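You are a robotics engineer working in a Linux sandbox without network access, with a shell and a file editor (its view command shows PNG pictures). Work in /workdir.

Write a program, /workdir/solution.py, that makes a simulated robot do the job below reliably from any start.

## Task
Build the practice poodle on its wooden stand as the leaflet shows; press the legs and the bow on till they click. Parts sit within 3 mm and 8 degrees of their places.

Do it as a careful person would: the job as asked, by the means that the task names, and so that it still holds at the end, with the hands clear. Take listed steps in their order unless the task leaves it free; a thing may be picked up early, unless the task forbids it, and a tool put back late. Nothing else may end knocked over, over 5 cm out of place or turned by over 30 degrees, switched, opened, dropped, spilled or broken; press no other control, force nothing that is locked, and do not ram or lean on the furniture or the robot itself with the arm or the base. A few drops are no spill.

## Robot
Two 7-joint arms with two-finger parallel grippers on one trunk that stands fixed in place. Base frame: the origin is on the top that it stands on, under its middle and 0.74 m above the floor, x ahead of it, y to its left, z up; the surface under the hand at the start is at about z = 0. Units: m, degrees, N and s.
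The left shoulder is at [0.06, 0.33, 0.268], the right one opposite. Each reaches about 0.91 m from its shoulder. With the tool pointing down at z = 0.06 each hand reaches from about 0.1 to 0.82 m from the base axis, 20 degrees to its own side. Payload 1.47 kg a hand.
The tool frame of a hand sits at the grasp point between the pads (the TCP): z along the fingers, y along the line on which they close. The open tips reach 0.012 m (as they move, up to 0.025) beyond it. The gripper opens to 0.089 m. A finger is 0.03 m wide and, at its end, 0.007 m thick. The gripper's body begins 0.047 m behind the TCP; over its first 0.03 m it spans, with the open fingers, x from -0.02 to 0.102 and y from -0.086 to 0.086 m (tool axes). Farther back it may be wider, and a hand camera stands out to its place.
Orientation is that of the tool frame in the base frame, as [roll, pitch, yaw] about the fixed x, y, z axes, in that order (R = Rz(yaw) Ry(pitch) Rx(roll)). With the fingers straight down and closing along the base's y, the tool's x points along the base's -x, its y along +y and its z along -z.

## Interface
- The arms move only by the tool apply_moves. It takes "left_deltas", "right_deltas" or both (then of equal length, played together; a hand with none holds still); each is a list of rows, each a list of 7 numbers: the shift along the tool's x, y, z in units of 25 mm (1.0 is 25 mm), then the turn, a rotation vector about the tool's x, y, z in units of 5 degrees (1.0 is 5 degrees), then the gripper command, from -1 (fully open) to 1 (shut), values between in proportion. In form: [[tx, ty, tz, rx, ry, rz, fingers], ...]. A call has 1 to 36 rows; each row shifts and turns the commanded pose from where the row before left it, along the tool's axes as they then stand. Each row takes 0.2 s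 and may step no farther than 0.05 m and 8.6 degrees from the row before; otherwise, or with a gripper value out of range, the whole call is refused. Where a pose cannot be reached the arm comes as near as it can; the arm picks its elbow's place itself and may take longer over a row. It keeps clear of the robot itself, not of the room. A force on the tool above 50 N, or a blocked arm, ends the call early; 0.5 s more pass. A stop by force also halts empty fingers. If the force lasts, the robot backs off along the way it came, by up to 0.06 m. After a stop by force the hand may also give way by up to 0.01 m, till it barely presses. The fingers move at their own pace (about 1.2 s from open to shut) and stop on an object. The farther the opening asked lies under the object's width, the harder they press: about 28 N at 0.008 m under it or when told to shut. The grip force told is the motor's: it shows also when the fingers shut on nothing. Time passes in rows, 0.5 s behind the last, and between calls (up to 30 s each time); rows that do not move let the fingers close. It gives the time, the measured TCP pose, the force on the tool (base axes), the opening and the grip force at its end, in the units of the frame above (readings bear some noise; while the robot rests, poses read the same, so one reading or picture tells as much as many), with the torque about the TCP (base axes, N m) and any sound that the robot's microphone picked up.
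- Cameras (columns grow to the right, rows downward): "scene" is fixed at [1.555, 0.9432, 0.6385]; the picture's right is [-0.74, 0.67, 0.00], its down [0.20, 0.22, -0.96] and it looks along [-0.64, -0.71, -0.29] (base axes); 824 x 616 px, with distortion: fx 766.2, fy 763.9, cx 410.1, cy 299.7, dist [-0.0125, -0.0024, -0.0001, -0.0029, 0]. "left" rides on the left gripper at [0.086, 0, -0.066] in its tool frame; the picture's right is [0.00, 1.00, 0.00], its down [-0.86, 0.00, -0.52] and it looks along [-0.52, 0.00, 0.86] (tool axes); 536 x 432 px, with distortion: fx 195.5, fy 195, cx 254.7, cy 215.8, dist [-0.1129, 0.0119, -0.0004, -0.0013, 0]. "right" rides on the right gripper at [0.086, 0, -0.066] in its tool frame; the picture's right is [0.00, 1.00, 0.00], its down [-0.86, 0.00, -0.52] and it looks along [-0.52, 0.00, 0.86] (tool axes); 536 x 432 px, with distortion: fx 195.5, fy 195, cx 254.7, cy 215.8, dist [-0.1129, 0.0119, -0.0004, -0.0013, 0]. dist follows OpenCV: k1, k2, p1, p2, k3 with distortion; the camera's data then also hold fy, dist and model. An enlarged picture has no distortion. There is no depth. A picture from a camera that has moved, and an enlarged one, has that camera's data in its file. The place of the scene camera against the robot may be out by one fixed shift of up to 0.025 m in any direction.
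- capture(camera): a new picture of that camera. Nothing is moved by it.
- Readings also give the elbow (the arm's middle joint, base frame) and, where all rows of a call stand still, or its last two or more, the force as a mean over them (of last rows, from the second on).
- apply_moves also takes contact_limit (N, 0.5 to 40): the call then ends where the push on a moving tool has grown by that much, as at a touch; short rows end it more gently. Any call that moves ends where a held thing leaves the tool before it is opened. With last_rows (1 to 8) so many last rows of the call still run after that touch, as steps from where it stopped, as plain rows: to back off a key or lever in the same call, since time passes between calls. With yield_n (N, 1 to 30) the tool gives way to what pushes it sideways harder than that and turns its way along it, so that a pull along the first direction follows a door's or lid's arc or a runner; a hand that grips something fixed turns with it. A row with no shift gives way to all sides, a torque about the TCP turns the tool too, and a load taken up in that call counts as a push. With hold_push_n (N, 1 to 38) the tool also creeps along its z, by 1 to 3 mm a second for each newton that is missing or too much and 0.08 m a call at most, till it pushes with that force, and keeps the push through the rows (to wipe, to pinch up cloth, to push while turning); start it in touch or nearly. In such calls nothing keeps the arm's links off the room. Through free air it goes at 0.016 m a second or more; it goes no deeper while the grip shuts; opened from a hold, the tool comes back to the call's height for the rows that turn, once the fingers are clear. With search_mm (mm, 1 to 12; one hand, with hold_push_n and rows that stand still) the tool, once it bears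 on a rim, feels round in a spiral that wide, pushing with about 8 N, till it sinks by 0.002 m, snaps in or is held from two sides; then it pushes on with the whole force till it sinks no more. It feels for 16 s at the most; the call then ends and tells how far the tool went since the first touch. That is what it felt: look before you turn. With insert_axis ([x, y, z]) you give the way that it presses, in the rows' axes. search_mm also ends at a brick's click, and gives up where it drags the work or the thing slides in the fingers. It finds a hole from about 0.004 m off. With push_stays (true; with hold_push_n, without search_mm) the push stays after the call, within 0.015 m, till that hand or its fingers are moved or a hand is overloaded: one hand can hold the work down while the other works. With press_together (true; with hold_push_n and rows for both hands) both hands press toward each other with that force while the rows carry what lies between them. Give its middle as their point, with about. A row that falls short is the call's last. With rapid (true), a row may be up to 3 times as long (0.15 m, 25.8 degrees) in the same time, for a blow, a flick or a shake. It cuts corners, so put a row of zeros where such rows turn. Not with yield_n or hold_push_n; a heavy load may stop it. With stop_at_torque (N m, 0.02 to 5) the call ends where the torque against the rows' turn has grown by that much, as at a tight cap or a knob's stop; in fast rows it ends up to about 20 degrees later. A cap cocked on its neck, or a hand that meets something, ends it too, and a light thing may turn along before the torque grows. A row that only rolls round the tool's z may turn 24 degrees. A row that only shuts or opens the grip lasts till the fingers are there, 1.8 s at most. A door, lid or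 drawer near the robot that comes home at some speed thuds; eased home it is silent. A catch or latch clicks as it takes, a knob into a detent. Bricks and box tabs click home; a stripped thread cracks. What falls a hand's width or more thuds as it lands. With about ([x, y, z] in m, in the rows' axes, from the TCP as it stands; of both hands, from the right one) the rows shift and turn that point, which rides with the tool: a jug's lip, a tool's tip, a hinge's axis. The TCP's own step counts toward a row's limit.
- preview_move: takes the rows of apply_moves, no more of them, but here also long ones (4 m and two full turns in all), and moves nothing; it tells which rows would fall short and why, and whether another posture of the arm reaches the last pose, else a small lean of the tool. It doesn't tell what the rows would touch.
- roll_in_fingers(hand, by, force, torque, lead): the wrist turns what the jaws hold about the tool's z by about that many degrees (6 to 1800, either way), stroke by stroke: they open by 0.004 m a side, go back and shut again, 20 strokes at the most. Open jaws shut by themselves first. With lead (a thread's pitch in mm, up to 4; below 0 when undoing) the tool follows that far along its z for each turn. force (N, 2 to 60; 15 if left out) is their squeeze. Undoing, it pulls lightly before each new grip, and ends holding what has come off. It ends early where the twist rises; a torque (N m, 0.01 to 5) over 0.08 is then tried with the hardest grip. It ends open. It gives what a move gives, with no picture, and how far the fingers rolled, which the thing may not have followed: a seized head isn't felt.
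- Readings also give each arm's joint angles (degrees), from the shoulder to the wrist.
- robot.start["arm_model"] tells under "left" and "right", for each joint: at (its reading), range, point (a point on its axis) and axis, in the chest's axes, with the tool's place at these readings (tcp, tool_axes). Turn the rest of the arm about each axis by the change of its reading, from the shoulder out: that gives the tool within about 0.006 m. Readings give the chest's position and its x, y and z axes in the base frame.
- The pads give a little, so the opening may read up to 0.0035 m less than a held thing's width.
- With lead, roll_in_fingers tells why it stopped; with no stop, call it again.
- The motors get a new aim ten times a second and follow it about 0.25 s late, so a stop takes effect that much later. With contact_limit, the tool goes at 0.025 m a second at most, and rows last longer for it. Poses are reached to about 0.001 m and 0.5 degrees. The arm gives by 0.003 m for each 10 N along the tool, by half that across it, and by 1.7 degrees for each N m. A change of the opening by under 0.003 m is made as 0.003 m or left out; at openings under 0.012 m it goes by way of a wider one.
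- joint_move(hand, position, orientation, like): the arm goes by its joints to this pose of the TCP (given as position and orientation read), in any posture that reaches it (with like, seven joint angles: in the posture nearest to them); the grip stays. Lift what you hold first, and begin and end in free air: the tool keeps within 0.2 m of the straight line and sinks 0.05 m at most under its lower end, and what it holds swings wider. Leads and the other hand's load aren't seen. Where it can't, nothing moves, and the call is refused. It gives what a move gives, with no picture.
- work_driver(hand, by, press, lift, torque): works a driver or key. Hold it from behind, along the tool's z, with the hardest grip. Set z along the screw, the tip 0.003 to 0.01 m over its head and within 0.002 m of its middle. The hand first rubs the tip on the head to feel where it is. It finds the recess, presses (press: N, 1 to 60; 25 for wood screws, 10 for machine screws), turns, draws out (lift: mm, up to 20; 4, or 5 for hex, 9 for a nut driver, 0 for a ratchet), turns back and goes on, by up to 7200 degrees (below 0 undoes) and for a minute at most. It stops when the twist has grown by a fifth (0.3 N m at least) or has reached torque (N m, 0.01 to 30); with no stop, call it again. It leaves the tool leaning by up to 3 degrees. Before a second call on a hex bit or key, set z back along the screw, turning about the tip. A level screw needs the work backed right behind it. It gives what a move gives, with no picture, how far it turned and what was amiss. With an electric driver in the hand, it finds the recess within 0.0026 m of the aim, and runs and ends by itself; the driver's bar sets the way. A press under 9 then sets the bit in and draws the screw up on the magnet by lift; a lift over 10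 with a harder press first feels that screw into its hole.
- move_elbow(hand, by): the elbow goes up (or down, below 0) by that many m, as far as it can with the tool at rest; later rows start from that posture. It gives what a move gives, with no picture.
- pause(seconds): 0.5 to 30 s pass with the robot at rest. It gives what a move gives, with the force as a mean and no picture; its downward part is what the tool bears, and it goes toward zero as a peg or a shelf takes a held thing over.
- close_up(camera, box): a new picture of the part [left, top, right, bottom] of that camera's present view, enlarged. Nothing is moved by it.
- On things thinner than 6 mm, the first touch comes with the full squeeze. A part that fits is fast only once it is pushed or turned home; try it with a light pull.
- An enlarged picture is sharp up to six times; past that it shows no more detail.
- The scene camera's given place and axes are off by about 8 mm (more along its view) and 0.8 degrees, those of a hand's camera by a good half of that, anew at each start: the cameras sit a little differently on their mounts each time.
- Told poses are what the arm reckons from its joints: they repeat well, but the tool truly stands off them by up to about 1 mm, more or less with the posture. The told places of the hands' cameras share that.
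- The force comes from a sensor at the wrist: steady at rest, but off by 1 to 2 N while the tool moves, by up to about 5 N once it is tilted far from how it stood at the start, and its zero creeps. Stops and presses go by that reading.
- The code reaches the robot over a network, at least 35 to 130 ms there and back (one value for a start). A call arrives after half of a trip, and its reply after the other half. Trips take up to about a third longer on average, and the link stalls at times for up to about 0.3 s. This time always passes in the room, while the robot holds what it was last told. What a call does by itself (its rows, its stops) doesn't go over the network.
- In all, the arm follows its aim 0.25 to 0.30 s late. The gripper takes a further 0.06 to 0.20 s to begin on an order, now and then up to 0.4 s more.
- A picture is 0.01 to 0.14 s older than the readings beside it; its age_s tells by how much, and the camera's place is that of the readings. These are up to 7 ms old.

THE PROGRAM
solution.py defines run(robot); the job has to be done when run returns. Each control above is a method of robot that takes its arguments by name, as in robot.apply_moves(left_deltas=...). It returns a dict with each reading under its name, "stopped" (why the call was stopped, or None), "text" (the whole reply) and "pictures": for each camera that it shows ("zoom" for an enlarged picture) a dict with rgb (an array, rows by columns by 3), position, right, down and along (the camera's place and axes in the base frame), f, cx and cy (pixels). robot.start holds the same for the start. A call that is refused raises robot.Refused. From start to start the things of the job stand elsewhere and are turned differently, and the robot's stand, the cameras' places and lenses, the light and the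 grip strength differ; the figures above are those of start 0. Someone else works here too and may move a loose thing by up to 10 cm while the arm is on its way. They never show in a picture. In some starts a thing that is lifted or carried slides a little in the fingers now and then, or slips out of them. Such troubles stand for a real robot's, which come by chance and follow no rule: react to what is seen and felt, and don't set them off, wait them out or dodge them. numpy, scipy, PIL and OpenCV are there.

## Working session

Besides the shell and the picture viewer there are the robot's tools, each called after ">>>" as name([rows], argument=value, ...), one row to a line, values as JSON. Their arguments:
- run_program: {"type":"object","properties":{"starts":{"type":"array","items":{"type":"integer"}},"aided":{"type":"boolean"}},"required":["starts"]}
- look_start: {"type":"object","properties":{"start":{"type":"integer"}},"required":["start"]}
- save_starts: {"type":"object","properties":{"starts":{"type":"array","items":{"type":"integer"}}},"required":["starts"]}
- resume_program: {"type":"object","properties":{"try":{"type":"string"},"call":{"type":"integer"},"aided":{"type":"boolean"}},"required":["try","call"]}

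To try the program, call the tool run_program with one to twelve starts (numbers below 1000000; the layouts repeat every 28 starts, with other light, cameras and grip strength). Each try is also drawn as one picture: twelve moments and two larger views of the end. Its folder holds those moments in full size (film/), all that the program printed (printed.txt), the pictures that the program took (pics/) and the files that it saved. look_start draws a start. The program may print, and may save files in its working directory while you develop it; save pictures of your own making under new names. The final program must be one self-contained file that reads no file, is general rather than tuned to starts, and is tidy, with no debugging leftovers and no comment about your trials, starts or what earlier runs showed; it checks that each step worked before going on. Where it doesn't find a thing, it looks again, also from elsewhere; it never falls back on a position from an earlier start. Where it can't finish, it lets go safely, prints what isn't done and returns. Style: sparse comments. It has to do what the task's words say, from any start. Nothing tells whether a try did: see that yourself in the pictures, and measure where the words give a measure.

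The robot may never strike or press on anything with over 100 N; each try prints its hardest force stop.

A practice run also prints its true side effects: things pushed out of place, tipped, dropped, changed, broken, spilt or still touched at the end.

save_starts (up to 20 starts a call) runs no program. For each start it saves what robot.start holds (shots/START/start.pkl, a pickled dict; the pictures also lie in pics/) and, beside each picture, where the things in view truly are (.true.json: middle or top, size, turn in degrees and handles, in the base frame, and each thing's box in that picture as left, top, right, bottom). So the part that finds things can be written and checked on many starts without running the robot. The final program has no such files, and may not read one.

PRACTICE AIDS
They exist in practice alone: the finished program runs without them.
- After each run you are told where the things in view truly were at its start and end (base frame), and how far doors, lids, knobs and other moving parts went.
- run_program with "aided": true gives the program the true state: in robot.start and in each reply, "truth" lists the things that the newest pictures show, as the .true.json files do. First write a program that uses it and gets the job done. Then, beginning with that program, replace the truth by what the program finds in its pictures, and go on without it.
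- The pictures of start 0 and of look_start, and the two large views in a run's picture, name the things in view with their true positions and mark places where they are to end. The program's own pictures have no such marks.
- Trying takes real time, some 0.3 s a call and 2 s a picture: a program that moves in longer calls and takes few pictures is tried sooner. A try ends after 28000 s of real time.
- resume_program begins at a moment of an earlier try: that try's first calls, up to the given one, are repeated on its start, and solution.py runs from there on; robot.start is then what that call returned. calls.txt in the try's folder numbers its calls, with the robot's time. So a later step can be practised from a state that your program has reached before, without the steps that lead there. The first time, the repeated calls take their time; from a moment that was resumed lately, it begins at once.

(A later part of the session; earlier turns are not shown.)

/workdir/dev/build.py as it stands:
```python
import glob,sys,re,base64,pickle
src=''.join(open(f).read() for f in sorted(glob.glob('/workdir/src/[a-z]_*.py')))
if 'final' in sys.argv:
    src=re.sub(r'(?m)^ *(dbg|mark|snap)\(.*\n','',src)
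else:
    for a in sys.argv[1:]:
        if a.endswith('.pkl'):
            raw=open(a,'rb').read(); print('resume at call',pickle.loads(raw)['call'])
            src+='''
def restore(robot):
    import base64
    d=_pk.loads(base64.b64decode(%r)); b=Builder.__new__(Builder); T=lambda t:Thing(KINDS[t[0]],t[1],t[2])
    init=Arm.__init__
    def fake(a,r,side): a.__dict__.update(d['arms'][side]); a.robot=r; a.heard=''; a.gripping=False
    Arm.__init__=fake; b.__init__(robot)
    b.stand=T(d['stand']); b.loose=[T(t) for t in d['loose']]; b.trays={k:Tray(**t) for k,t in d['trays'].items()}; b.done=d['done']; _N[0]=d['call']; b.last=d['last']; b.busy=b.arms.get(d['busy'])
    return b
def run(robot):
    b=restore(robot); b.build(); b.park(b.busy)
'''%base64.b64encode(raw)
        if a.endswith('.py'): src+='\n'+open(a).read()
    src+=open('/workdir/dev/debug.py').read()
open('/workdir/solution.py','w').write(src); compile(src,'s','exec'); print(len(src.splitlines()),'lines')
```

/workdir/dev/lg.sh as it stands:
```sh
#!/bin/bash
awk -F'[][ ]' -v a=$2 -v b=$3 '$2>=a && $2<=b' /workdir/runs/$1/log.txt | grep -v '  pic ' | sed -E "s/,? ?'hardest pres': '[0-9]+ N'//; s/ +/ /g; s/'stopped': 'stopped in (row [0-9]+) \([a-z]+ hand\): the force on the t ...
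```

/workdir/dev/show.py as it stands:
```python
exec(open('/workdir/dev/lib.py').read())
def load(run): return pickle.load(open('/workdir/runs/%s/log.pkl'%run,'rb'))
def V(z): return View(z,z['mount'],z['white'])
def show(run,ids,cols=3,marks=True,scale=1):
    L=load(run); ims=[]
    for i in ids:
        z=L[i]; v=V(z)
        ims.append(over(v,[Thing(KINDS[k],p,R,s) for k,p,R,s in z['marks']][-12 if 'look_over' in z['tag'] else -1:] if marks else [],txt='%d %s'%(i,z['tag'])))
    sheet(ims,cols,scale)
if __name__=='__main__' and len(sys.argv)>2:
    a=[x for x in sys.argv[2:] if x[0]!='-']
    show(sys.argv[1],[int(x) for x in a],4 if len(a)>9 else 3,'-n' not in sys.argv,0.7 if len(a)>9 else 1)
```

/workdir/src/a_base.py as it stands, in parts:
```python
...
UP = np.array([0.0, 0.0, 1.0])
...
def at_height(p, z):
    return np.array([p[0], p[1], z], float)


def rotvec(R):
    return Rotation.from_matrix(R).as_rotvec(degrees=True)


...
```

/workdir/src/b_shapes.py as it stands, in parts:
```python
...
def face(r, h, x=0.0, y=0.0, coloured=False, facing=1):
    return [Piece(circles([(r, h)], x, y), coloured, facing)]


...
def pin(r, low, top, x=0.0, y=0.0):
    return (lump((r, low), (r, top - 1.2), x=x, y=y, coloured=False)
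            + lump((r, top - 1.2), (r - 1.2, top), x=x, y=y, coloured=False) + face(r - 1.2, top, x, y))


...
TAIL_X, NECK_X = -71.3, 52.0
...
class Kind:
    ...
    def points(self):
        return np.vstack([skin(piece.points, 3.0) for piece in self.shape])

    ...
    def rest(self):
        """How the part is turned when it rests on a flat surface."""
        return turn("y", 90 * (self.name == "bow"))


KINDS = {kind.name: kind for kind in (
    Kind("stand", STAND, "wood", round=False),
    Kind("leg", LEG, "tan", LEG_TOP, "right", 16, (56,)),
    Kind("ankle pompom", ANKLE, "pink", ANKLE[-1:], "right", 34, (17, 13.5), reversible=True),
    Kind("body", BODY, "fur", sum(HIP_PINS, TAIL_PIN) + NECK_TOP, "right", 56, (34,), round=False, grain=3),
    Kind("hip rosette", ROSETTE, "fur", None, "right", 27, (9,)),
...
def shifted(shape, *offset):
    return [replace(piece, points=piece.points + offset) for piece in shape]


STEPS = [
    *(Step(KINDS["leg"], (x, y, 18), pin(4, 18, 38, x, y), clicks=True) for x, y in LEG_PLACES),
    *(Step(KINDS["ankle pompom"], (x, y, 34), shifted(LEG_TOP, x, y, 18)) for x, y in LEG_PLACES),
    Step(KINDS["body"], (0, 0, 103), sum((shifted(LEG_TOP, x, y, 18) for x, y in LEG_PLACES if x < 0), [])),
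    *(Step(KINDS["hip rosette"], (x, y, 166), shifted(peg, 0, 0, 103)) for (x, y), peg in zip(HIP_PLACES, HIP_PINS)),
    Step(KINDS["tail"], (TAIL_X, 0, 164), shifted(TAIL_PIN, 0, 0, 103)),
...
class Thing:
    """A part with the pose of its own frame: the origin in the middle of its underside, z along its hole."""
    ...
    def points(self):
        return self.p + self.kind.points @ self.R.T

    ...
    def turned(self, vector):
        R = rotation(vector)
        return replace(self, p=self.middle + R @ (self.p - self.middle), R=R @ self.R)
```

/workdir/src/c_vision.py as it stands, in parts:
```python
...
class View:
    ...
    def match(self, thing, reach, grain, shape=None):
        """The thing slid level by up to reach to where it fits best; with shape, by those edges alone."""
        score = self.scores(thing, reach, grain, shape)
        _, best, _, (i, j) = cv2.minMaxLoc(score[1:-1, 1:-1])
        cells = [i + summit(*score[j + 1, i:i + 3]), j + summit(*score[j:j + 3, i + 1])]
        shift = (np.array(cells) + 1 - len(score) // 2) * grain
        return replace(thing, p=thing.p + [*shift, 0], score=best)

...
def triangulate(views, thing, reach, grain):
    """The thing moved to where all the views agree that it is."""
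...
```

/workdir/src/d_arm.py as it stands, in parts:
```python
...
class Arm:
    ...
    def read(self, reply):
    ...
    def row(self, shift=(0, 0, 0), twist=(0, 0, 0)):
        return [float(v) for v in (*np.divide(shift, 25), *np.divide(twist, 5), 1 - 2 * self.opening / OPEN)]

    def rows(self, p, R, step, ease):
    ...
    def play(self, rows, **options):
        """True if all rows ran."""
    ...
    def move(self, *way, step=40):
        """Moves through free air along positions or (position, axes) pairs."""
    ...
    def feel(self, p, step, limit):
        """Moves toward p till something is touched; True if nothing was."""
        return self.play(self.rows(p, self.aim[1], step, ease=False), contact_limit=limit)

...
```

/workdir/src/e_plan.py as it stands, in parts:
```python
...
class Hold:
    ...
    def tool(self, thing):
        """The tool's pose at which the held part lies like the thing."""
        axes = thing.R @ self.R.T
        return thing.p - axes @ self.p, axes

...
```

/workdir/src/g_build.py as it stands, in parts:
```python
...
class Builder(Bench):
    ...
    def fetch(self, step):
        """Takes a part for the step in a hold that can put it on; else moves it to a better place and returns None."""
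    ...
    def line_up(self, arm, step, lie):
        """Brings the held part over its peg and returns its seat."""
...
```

```bash
cd /workdir && python - <<'E'
import re,glob
for d in sorted(glob.glob('runs/01[45]_*'))+['runs/017_start1','runs/017_start2','runs/017_start9']:
    out='';on=False
    for l in open(d+'/log.txt'):
        if 'STEP' in l:
            on='leg' in l; out+=' |' if on else ''
        if on and "'contact_limit': 6" in l:
            m=re.search(r"\} \[\s*(\S+)\s+(\S+)\s+([^\]\s]+)\s*\]",l); r=re.search(r'in row (\d+)',l); out+=' %s%s'%(m.group(3),'/'+r.group(1) if r else '')
    print(d[5:],out[:300])
E
dev/lg.sh 017_start2 107 118
```

```text
014_start0  | 93.9/9 | 93.9/9 | 95.6/9 95.6/2 95.6/2 95.6/2 95.6/2 | 93.4/9
014_start7  | 93.8/9 | 94.2/9 | 110.2/5 94.2/7 | 94./9
015_start1  | 93.5/9 | 93.9/9 | 94.3/9 | 93.5/9
015_start10  | 93.9/9 | 94.3/9 | 110.2/5 110.5/3 93.9/7 | 110.1/5 93.6/7
015_start11  | 93.9/9 | 94.4/9 | 94.3/9 | 93.3/9
015_start2  | 93.3/9 | 93.4/9 | 93.5/9 | 93.6/9
015_start3  | 93.4/9 | 94.4/9 | 94.1/9 | 93.7/9
015_start5  | 94.3/9 | 110./3 109.7/3 93.6/7 | 93.9/9 | 93.7/9
015_start8  | 110.3/4 93.4 | 94.1/9 | 94.5/9 | 93.8/9
015_start9 
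017_start1  | 110.6/6 110.4/3 111.2/6 111.1/3 113.2/6 111.6/4 111.3/3 112.9/6 112.9/3 112.9/6 112.9/3 112.8/6 112.8/3 113.2/6 113.2/3 111.1/6 111.2/3 94.4/12 | 110.1/6 94./8 | 114.2/5 114.2/3 115.1/5 115.2/3 113.5/6 97.7/9 97.7/4 | 94./12
017_start2  | 109.8/6 109.8/3 110.9/6 109.9/3 110./3 112.8/6 112.8/3 111./6 111./3 112.9/5 113./3 111./6 111.2/3 113.4/5 113.5/3 112.9/5 112.8/3 113.2/5 113.3/3 | 94.3/12 | 110.2/6 110.2/3 110.4/6 110.7/3 112.4/6 110.2/4 93.8/8 | 110.3/7 110.2/3 111.1/6 111.1/3 111.4/6 110.6/4 94.4/8 | 110.2/6 94.2/8
017_start9  | 110.1/6 110.1/3 110.5/6 110.5/3 112.9/6 112.9/3 110.7/6 110.9/3 113.4/5 113.4/3 111./5 111./3 113.5/5 113.6/3 113.4/6 113.4/3 113.5/5 113.5/3 | 110.1/6 110./3 110.5/6 110.6/3 111.4/6 111./3 112.6/6 112.6/3 112.6/6 110.6/5 93.9/9 | 94.1/11 | 93.6/11 | | 93.9/11
[107 158] seen 30 peg [-0.1 -0.8] | stand [525.1 4.9 0. ] 86.4 s0.72
[107 158]
[108 160] r apply 7  [508.9 53.8 121. ] [-179.8, -0.1, 41.5] F [-0.1, 0.1, 0.1] w 15.5 25.5 [40, 29, 0, 95, 0, 55, -1] 
[109 163] r apply 12 {cl6} [508.9 53.7 94.3] [-179.8, -0.2, 41.4] F [-0.3, 0.0, 1.1] w 15.5 25.9 [40, 31, 0, 96, 0, 51, -1] {'stopped': 'stopped in row 12 (right hand): the force on the tool
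[109 163] inserted [0.4 0.2 1. ]
[110 165] r apply 8 {cl15} [508.4 53.4 94.4] [-179.9, -0.4, 41.5] F [-0.4, 0.5, 1.3] w 15.5 26.0 [40, 30, 0, 97, 0, 51, 0] {row 7 touch}
[111 166] r apply 1  [508.5 53.3 93.3] [-179.9, 0.1, 41.5] F [-0.4, 0.6, 0.3] w 24.8 0.1 [40, 31, 0, 96, 0, 51, 0] 
[112 168] r apply 6  [508.8 53.5 166.4] [-179.9, 0.0, 41.5] F [-0.4, 0.3, 0.0] w 24.8 0.0 [39, 26, 0, 92, 0, 61, 0] 
[113 168] seen 31 check [-1.1 -0.6] 0.0 | leg [507.6 53.3 18. ] 41.4 s0.46
[114 170] r apply 1  [508.8 53.5 166.3] [-179.9, 0.1, 41.5] F [-0.3, 0.4, -0.1] w 0.0 23.3 [39, 26, 0, 92, 0, 61, 0] 
[115 171] r apply 5  [508.6 53.7 148.3] [-179.9, 0.1, 41.5] F [-0.1, 0.5, 0.6] w 0.0 23.0 [39, 27, 0, 93, 0, 59, 0] 
[116 173] r apply 5 {cl3} [508.6 53.7 141. ] [-179.9, 0.1, 41.5] F [-0.2, 0.3, 0.8] w 0.0 22.0 [39, 27, 1, 94, 0, 58, 0] {row 5 touch}
[116 173] touch [-0.1 -0.1 1.7]
[117 176] r apply 12 {cl28} [508. 53. 139.9] [-179.9, -2.0, 41.5] F [-0.6, -0.3, 1.6] w 0.0 22.0 [39, 26, 1, 97, 0, 54, 0] {'stopped': 'stopped in row 11 (right hand): the force on the tool 
[117 176] pressed [-0.7 -0.8 0.6] snap
[118 176] r apply 1  [508. 53.5 167.6] [-179.9, -2.0, 41.5] F [-0.8, -0.2, -0.1] w 0.0 23.5 [39, 24, 1, 95, 0, 58, 0] 
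[118 176] STEP 1 leg
```

```bash
cd /workdir && cat > dev/p3.py <<'E'
def run(robot):
    b=restore(robot); step=STEPS[0]
    arm,lie=b.fetch(step)
    F=lambda: (arm.R.T@np.array(robot.last['right_force']), (arm.R.T@np.array(robot.last['right_wrist_torque'])*1000).round())
    for mode in ('hard','force','yield','search'):
        for off in ((0,0),(1.3,0),(-1.3,0),(0,1.3),(0,-1.3)):
            if off==(0,0):
                seat=b.line_up(arm,step,lie); p,R=b.hold.tool(seat); print(mode,seat.p)
            aim=p+R@[*off,0]
            arm.move(at_height(arm.aim[0],p[2]+28),aim+28*UP,step=12); arm.move(aim+23*UP)
            out=[]; f0=F()
            if mode=='hard':
                for lim in (6,12,18):
                    ok=arm.feel(aim+8*UP,3,lim); out.append(R.T@(arm.p-p))
                    if ok: break
            if mode=='force':
                for h in (18,16.5,15):
                    arm.move(aim+h*UP,step=2); f=F(); out+=[R.T@(arm.p-p),'F',f[0]-f0[0],(f[1]-f0[1])[:2]]
            if mode=='yield':
                arm.play(arm.rows(aim+8*UP,R,1.5,False),contact_limit=12,yield_n=1); out+=[R.T@(arm.p-p),rotvec(R.T@arm.R)]; arm.aim=arm.p,arm.R
            if mode=='search':
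                ok=arm.feel(aim+12*UP,3,5); out.append(R.T@(arm.p-p))
                if not ok:
                    arm.play([arm.row()]*3,hold_push_n=9,search_mm=4); out+=[R.T@(arm.p-p),F()[0],robot.last['text'][:160]]; arm.aim=arm.p,arm.R
            print(' ',off,*out)
            arm.move((at_height(arm.aim[0],p[2]+28),R),step=8)
            if not arm.gripping: return
E
python dev/build.py runs/017_start2/snap0_33.pkl dev/p3.py
```

```text
resume at call 33
1449 lines
```

>>> resume_program(try="017_start2", call=33)

```text
start 2: the program ran to its end; ended at 238 s after 134 calls; force stops 0; side effects: pd leg3 is still touched; picture: runs/018_start2/film.png
truly, at the start (base frame, m): poodle stand middle [0.525, 0.005, 0.019], turned 87.0 degrees; ankle pompom middle [0.542, -0.378, 0.018], turned 87.0 degrees; ankle pompom middle [0.545, -0.323, 0.018], turned 87.0 degrees; ankle pompom middle [0.549, -0.268, 0.018], turned 87.0 degrees; ankle pompom middle [0.552, -0.213, 0.018], turned 87.0 degrees; poodle body middle [0.406, -0.305, 0.064], turned 87.0 degrees; hip rosette middle [0.479, -0.374, 0.014], turned 87.0 degrees; hip rosette middle [0.483, -0.315, 0.014], turned 87.0 degrees; poodle tail middle [0.487, -0.21, 0.032], turned 87.0 degrees; tail pompom middle [0.486, -0.26, 0.02], turned 87.0 degrees; neck ruff middle [0.654, 0.196, 0.016], turned 81.0 degrees; poodle collar middle [0.658, 0.349, 0.01], turned 71.0 degrees; poodle head middle [0.469, 0.241, 0.041], turned 81.0 degrees; poodle ear middle [0.544, 0.203, 0.025], turned 81.0 degrees; poodle ear middle [0.594, 0.379, 0.025], turned 107.0 degrees; topknot middle [0.518, 0.348, 0.015], turned 162.0 degrees
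truly, at the end (base frame, m): poodle stand middle [0.52, 0.001, 0.019], turned 90.0 degrees; ankle pompom middle [0.542, -0.378, 0.018], turned 87.0 degrees; ankle pompom middle [0.545, -0.323, 0.018], turned 87.0 degrees; ankle pompom middle [0.549, -0.268, 0.018], turned 87.0 degrees; ankle pompom middle [0.552, -0.213, 0.018], turned 87.0 degrees; poodle body middle [0.406, -0.305, 0.064], turned 87.0 degrees; hip rosette middle [0.479, -0.374, 0.014], turned 87.0 degrees; hip rosette middle [0.483, -0.315, 0.014], turned 87.0 degrees; poodle tail middle [0.487, -0.21, 0.032], turned 87.0 degrees; tail pompom middle [0.486, -0.26, 0.02], turned 87.0 degrees; neck ruff middle [0.654, 0.196, 0.016], turned 81.0 degrees; poodle collar middle [0.658, 0.349, 0.01], turned 71.0 degrees; poodle head middle [0.469, 0.241, 0.041], turned 81.0 degrees; poodle ear middle [0.544, 0.203, 0.025], turned 81.0 degrees; poodle ear middle [0.594, 0.379, 0.025], turned 107.0 degrees; topknot middle [0.518, 0.348, 0.015], turned 162.0 degrees
hard [508.9  53.8  18. ]
  (0, 0) [-0.1 -0.  -7.3]
  (1.3, 0) [  1.6  -0.4 -18.2] [  1.4  -0.  -17.6] [ 1.3 -0.2 -8.2]
  (-1.3, 0) [ -1.1  -0.1 -18.5] [-1.4 -0.4 -9. ]
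  (0, 1.3) [ -0.5   0.8 -18.6] [ -0.    1.  -18.9] [-0.3  0.2 -8. ]
  (0, -1.3) [ -0.   -0.4 -17.1] [-0.3 -1.  -8.5]
force [506.5  52.7  18. ]
  (0, 0) [  0.6  -0.2 -17.9] F [-0.1 -0.2  0.2] [-41.  16.] [  0.8  -0.3 -15.9] F [ 0.7 -0.2 -0.1] [-17.  78.] [  0.3  -0.1 -14.6] F [ 2.  -0.2 -0.4] [-12. 163.]
  (1.3, 0) [  1.6  -0.2 -18. ] F [-0.4 -0.1 -0.9] [  5. -22.] [  1.7  -0.1 -18. ] F [-1.4 -0.1 -3.7] [   7. -128.] [  1.8  -0.1 -18. ] F [-2.1 -0.1 -5.5] [  10. -206.]
  (-1.3, 0) [ -0.7  -0.2 -18.4] F [ 0.3 -0.4 -0.5] [-10.  71.] [ -0.8  -0.2 -18.2] F [ 1.  -0.3 -2.4] [ 21. 112.] [ -0.6  -0.4 -14.7] F [ 2.1 -0.  -0.3] [ 50. 259.]
  (0, 1.3) [  0.2   0.5 -18.8] F [-0.9 -0.3 -2.1] [-15. -14.] [  0.3   0.5 -18.7] F [-2.3 -0.2 -5.6] [  20. -143.] [  0.6   0.5 -18.7] F [-2.9 -0.3 -7.3] [ -10. -184.]
  (0, -1.3) [ -0.3  -1.6 -18.2] F [-0.5 -0.3 -1.3] [-89. -66.] [ -0.2  -1.4 -18.1] F [-1.2 -0.3 -3.9] [ -93. -136.] [  0.5  -1.3 -17.8] F [-2.  -0.  -5.6] [ -93. -150.]
yield [505.7  52.4  18. ]
  (0, 0) [ 0.3 -0.3 -7.9] [ 0.  -0.1  0.3]
  (1.3, 0) [  1.4   0.2 -17.8] [ 0.1 -0.1 -0.3]
  (-1.3, 0) [-0.2  0.3 -7.4] [0.1 0.4 0.2]
  (0, 1.3) [-0.8  0.4 -8.8] [ 0.3  0.2 -0.4]
  (0, -1.3) [-1.2 -0.2 -7.5] [-0.2 -0.9  0.2]
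search [504.1  51.   18. ]
  (0, 0) [ -0.3  -0.5 -17.6] [-0.8  0.4 -1. ] [-0.3 -0.6 -1.3] clock: 202.0
left_position: [0.48, 0.3296, 0.4198]
left_orientation: [179.8, -10.0, 0.1]
left_force: [-0.2, 0.6, 0.1]
left_mean force: [-0.22, 0.31, 0.16]
left_
  (1.3, 0) [  1.8   0.4 -18.4] [ 0.2  0.4 -1. ] [-0.5 -0.6 -1.3] clock: 211.2
left_position: [0.48, 0.3296, 0.4198]
left_orientation: [179.8, -10.0, 0.1]
left_force: [-0.2, 0.4, 0.1]
left_mean force: [-0.17, 0.33, 0.2]
left_w
  (-1.3, 0) [ -0.4  -0.3 -12.5]
  (0, 1.3) [  0.4   1.2 -18.9] [-1.3  0.5 -1. ] [-0.6 -1.  -0.8] clock: 225.7
left_position: [0.48, 0.3296, 0.4198]
left_orientation: [179.8, -10.0, 0.1]
left_force: [-0.1, 0.4, 0.1]
left_mean force: [-0.15, 0.32, 0.2]
left_w
  (0, -1.3) [  0.1  -1.4 -17. ] [-2.3 -0.7 -0.7] [ 0.  -0.3 -1.3] clock: 235.9
left_position: [0.48, 0.3296, 0.4198]
left_orientation: [179.8, -10.0, 0.1]
left_force: [0.0, 0.2, 0.2]
left_mean force: [-0.17, 0.25, 0.23]
left_w
real 239 cpu 2 calls [167, 237.9] pics 16
```

```bash
cd /workdir && dev/lg.sh 017_start21 786 787; dev/lg.sh 017_start21 793 794; dev/lg.sh 017_start21 642 643; cat > /tmp/t.py <<'E'
exec(open('/workdir/dev/show.py').read().split("if __name__")[0])
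import re
d=pickle.load(open(glob.glob('runs/017_start21/snap19_*.pkl')[0],'rb')); print(d['arms']['left']['model']['range'])
H=lambda s:shifted(s,NECK_X,0,208)
models={19:[STEPS[19].peg,H(face(4,62)+pin(3,60,73)),H(face(14,62)+face(4,62)+pin(3,60,73))],18:[STEPS[18].peg,H(pin(3,40,73)),H(face(13,40)+pin(3,40,73))]}
for run in ('016_start0','017_start1','017_start2','017_start3','017_start21'):
    L=load(run); step=None
    for l in open('runs/%s/log.txt'%run):
        m=re.search(r'STEP (\d+)',l)
        if m: step=int(m.group(1))
        m=re.search(r'seen (\d+) peg \[\s*(\S+)\s+([^\]\s]+)',l)
        if m and step in models and int(m.group(1)) not in (197,199,201,210,212,214,203):
            z=L[int(m.group(1))]; v=V(z); k,p,R,s=z['marks'][-1]; st=Thing(KINDS[k],p-[float(m.group(2)),float(m.group(3)),0],R)
            o=[v.match(v.match(st,6,.5,g),1,.2,g) for g in models[step]]
            print(run[4:],step,m.group(1),*['%s %.2f'%((t.p-st.p)[:2].round(1),t.score) for t in o])
E
python /tmp/t.py
```

```text
[786 1160] l apply 18  [361. 147.9 401. ] [-179.9, 0.0, 59.7] F [0.3, 1.9, -0.1] w 43.3 14.3 [36, -22, -4, 110, -1, 92, 92] 
[787 1165] l joint 0 [416.1 -17.8 399.9] [-166.8, -89.9, -47.4] F [1.0, 2.2, 0.4] w 43.3 14.1 [-22, -64, 64, 142, 159, 24, -105] 
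[793 1177] l joint 0 [417.1 -16.8 400. ] [-177.2, -90.0, -36.7] F [0.7, 1.9, 0.5] w 43.3 13.2 [-22, -64, 64, 142, 159, 23, -105] 
[794 1179] l apply 5  [417. -16.8 353.8] [-163.3, -90.0, -50.7] F [1.0, 2.6, 0.1] w 43.3 14.0 [-25, -69, 71, 146, 168, 28, -106] 
[642 892] r joint 0 [417.8 -17.9 400.3] [-171.4, -89.9, -42.4] F [-0.4, 0.1, -0.3] w 42.9 14.8 [64, 5, 9, 115, -81, 105, 122] 
[643 893] r apply 5  [418. -18.7 353.1] [171.5, -89.8, -25.3] F [-0.3, 0.3, -0.3] w 42.9 14.6 [64, 9, 9, 118, -80, 104, 129] 
[[-175.0, 175.0], [-116.0, 118.0], [-175.0, 175.0], [-3.0, 181.0], [-175.0, 175.0], [-95.0, 178.0], [-175.0, 175.0]]
start0 18 163 [ 0.3 -0.5] 0.80 [ 0.3 -0.5] 0.79 [ 0.3 -0.5] 0.47
start0 18 164 [ 5.3 -3.6] 0.18 [ 0.5 -0.8] 0.53 [ 0.5 -0.8] 0.45
start0 19 223 [ 1.5 -2.8] 0.78 [ 1.6 -2.8] 0.80 [ 1.8 -2.8] 0.38
start0 19 224 [ 1.4 -2.7] 0.40 [ 1.5 -2.7] 0.52 [ 1.8 -2.7] 0.34
start1 18 165 [ 0.9 -0.3] 0.74 [ 0.9 -0.3] 0.75 [ 0.9 -0.3] 0.45
start1 18 166 [-4.2 -5.1] 0.16 [ 1.2 -0.6] 0.49 [ 1.2 -0.6] 0.43
start1 19 172 [-1.   4.2] 0.28 [ 1.3 -1.5] 0.62 [ 1.2 -1.5] 0.40
start1 19 174 [ 0.7 -3.3] 0.49 [ 0.6 -3.3] 0.64 [ 0.5 -3.3] 0.42
start1 19 175 [-1.6  2.6] 0.25 [ 0.6 -3.3] 0.64 [ 0.5 -3.3] 0.38
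start2 18 175 [-0.7  0.4] 0.76 [-0.7  0.4] 0.77 [-0.6  0.4] 0.49
start2 18 176 [ 7.3 -5.9] 0.34 [-1.   0.4] 0.55 [-0.9  0.4] 0.45
start2 19 182 [-0.9  0.4] 0.46 [-0.9  0.5] 0.58 [-0.9  0.8] 0.40
start2 19 183 [-0.8  0.2] 0.44 [-0.8  0.3] 0.57 [-0.8  0.6] 0.34
start3 18 168 [0.6 1.1] 0.76 [0.6 1.1] 0.74 [0.6 1. ] 0.48
start3 18 169 [-6.3 -3.6] 0.27 [0.8 0.6] 0.48 [0.8 0.5] 0.42
start3 19 182 [0.9 0.3] 0.54 [0.9 0.3] 0.65 [1.  0.5] 0.42
start3 19 183 [0.8 0.3] 0.54 [0.8 0.3] 0.64 [0.9 0.5] 0.43
start21 18 192 [ 1.1 -0.4] 0.54 [ 1.1 -0.4] 0.61 [ 1.1 -0.4] 0.49
start21 18 193 [ 0.9 -0. ] 0.56 [ 0.9 -0.1] 0.64 [ 0.9 -0.2] 0.51
start21 19 240 [-4.8  1.6] 0.25 [ 1.8 -0.2] 0.62 [ 1.9 -0.1] 0.42
start21 19 242 [ 0.5 -1. ] 0.49 [ 0.5 -1. ] 0.62 [ 0.6 -0.9] 0.43
start21 19 243 [ 0.6 -0.9] 0.44 [ 0.7 -0.9] 0.66 [ 0.8 -0.8] 0.45
```

```bash
cd /workdir && cat > /tmp/t.py <<'E'
exec(open('/workdir/dev/show.py').read().split("if __name__")[0])
for run in ('016_start0','016_start9','017_start9','017_start3','017_start21'):
    L=load(run); ids=[i for i,z in enumerate(L) if z['tag'].startswith('inspect') and z['marks']]
    G={}
    for i in ids: G.setdefault(tuple(L[i]['marks'][-1][1]),[]).append(i)
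    seen={}
    for g in G.values():
        k,p,R,s=L[g[0]]['marks'][-1]; t=Thing(KINDS[k],p,R,s); vs=[V(L[i]) for i in g]
        seen[k]=seen.get(k,0)+1
        if seen[k]>(8 if run=='017_start21' else 3): continue
        up=(t.R@t.kind.rest.T)[:,2]; r=t.turned(np.cross(up,UP)*t.tilt/max(np.hypot(*up[:2]),1e-9)); gr=float(np.clip(t.kind.size/30,.6,2))
        r=triangulate(vs,r,6*gr,gr)
        print(run[4:],g,k,'tilt %.0f s %.2f rest %.2f low %.1f'%(t.tilt,s,r.score,r.points[:,2].min()))
show('017_start21',[245,246,247,259,260,261])
E
python /tmp/t.py
```

```text
start0 [170, 171, 172] bow tilt 5 s 0.76 rest 0.76 low 3.6
start0 [177, 178, 179] bow tilt 3 s 0.76 rest 0.76 low 3.6
start0 [183, 184, 185] bow tilt 4 s 0.75 rest 0.74 low 3.8
start9 [47, 48, 49] ankle pompom tilt 0 s 0.87 rest 0.87 low 3.6
start9 [130, 131, 132] neck ruff tilt 18 s 0.39 rest 0.35 low 0.3
start9 [135, 136, 137] neck ruff tilt 6 s 0.40 rest 0.34 low 1.2
start9 [138, 139, 140] neck ruff tilt 38 s 0.60 rest 0.29 low 9.1
start9 [23, 24, 25] leg tilt 85 s 0.52 rest -0.04 low -21.4
start9 [53, 54, 55] leg tilt 0 s 0.70 rest 0.70 low 4.4
start9 [155, 156, 157] collar tilt 0 s 0.84 rest 0.84 low 4.2
start9 [168, 169, 170] collar tilt 0 s 0.84 rest 0.83 low 4.0
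start9 [181, 182, 183] collar tilt 0 s 0.84 rest 0.84 low 4.2
start3 [47, 48, 49] ankle pompom tilt 0 s 0.88 rest 0.88 low 4.2
start3 [175, 176, 177] bow tilt 4 s 0.77 rest 0.76 low 3.8
start21 [34, 35, 36] leg tilt 0 s 0.78 rest 0.78 low 4.4
start21 [76, 77, 78] ankle pompom tilt 0 s 0.87 rest 0.87 low -0.2
start21 [86, 87, 88] ankle pompom tilt 0 s 0.86 rest 0.86 low -0.1
start21 [205, 206, 207] bow tilt 8 s 0.76 rest 0.75 low 4.0
start21 [212, 213, 214] bow tilt 8 s 0.75 rest 0.73 low 3.9
start21 [219, 220, 221] bow tilt 7 s 0.75 rest 0.75 low 4.0
start21 [226, 227, 228] bow tilt 8 s 0.76 rest 0.74 low 3.7
start21 [233, 234, 235] bow tilt 6 s 0.77 rest 0.76 low 3.9
start21 [245, 246, 247] bow tilt 13 s 0.73 rest 0.76 low 3.8
start21 [252, 253, 254] bow tilt 13 s 0.73 rest 0.76 low 3.9
start21 [259, 260, 261] bow tilt 78 s 0.69 rest 0.77 low -0.4
```

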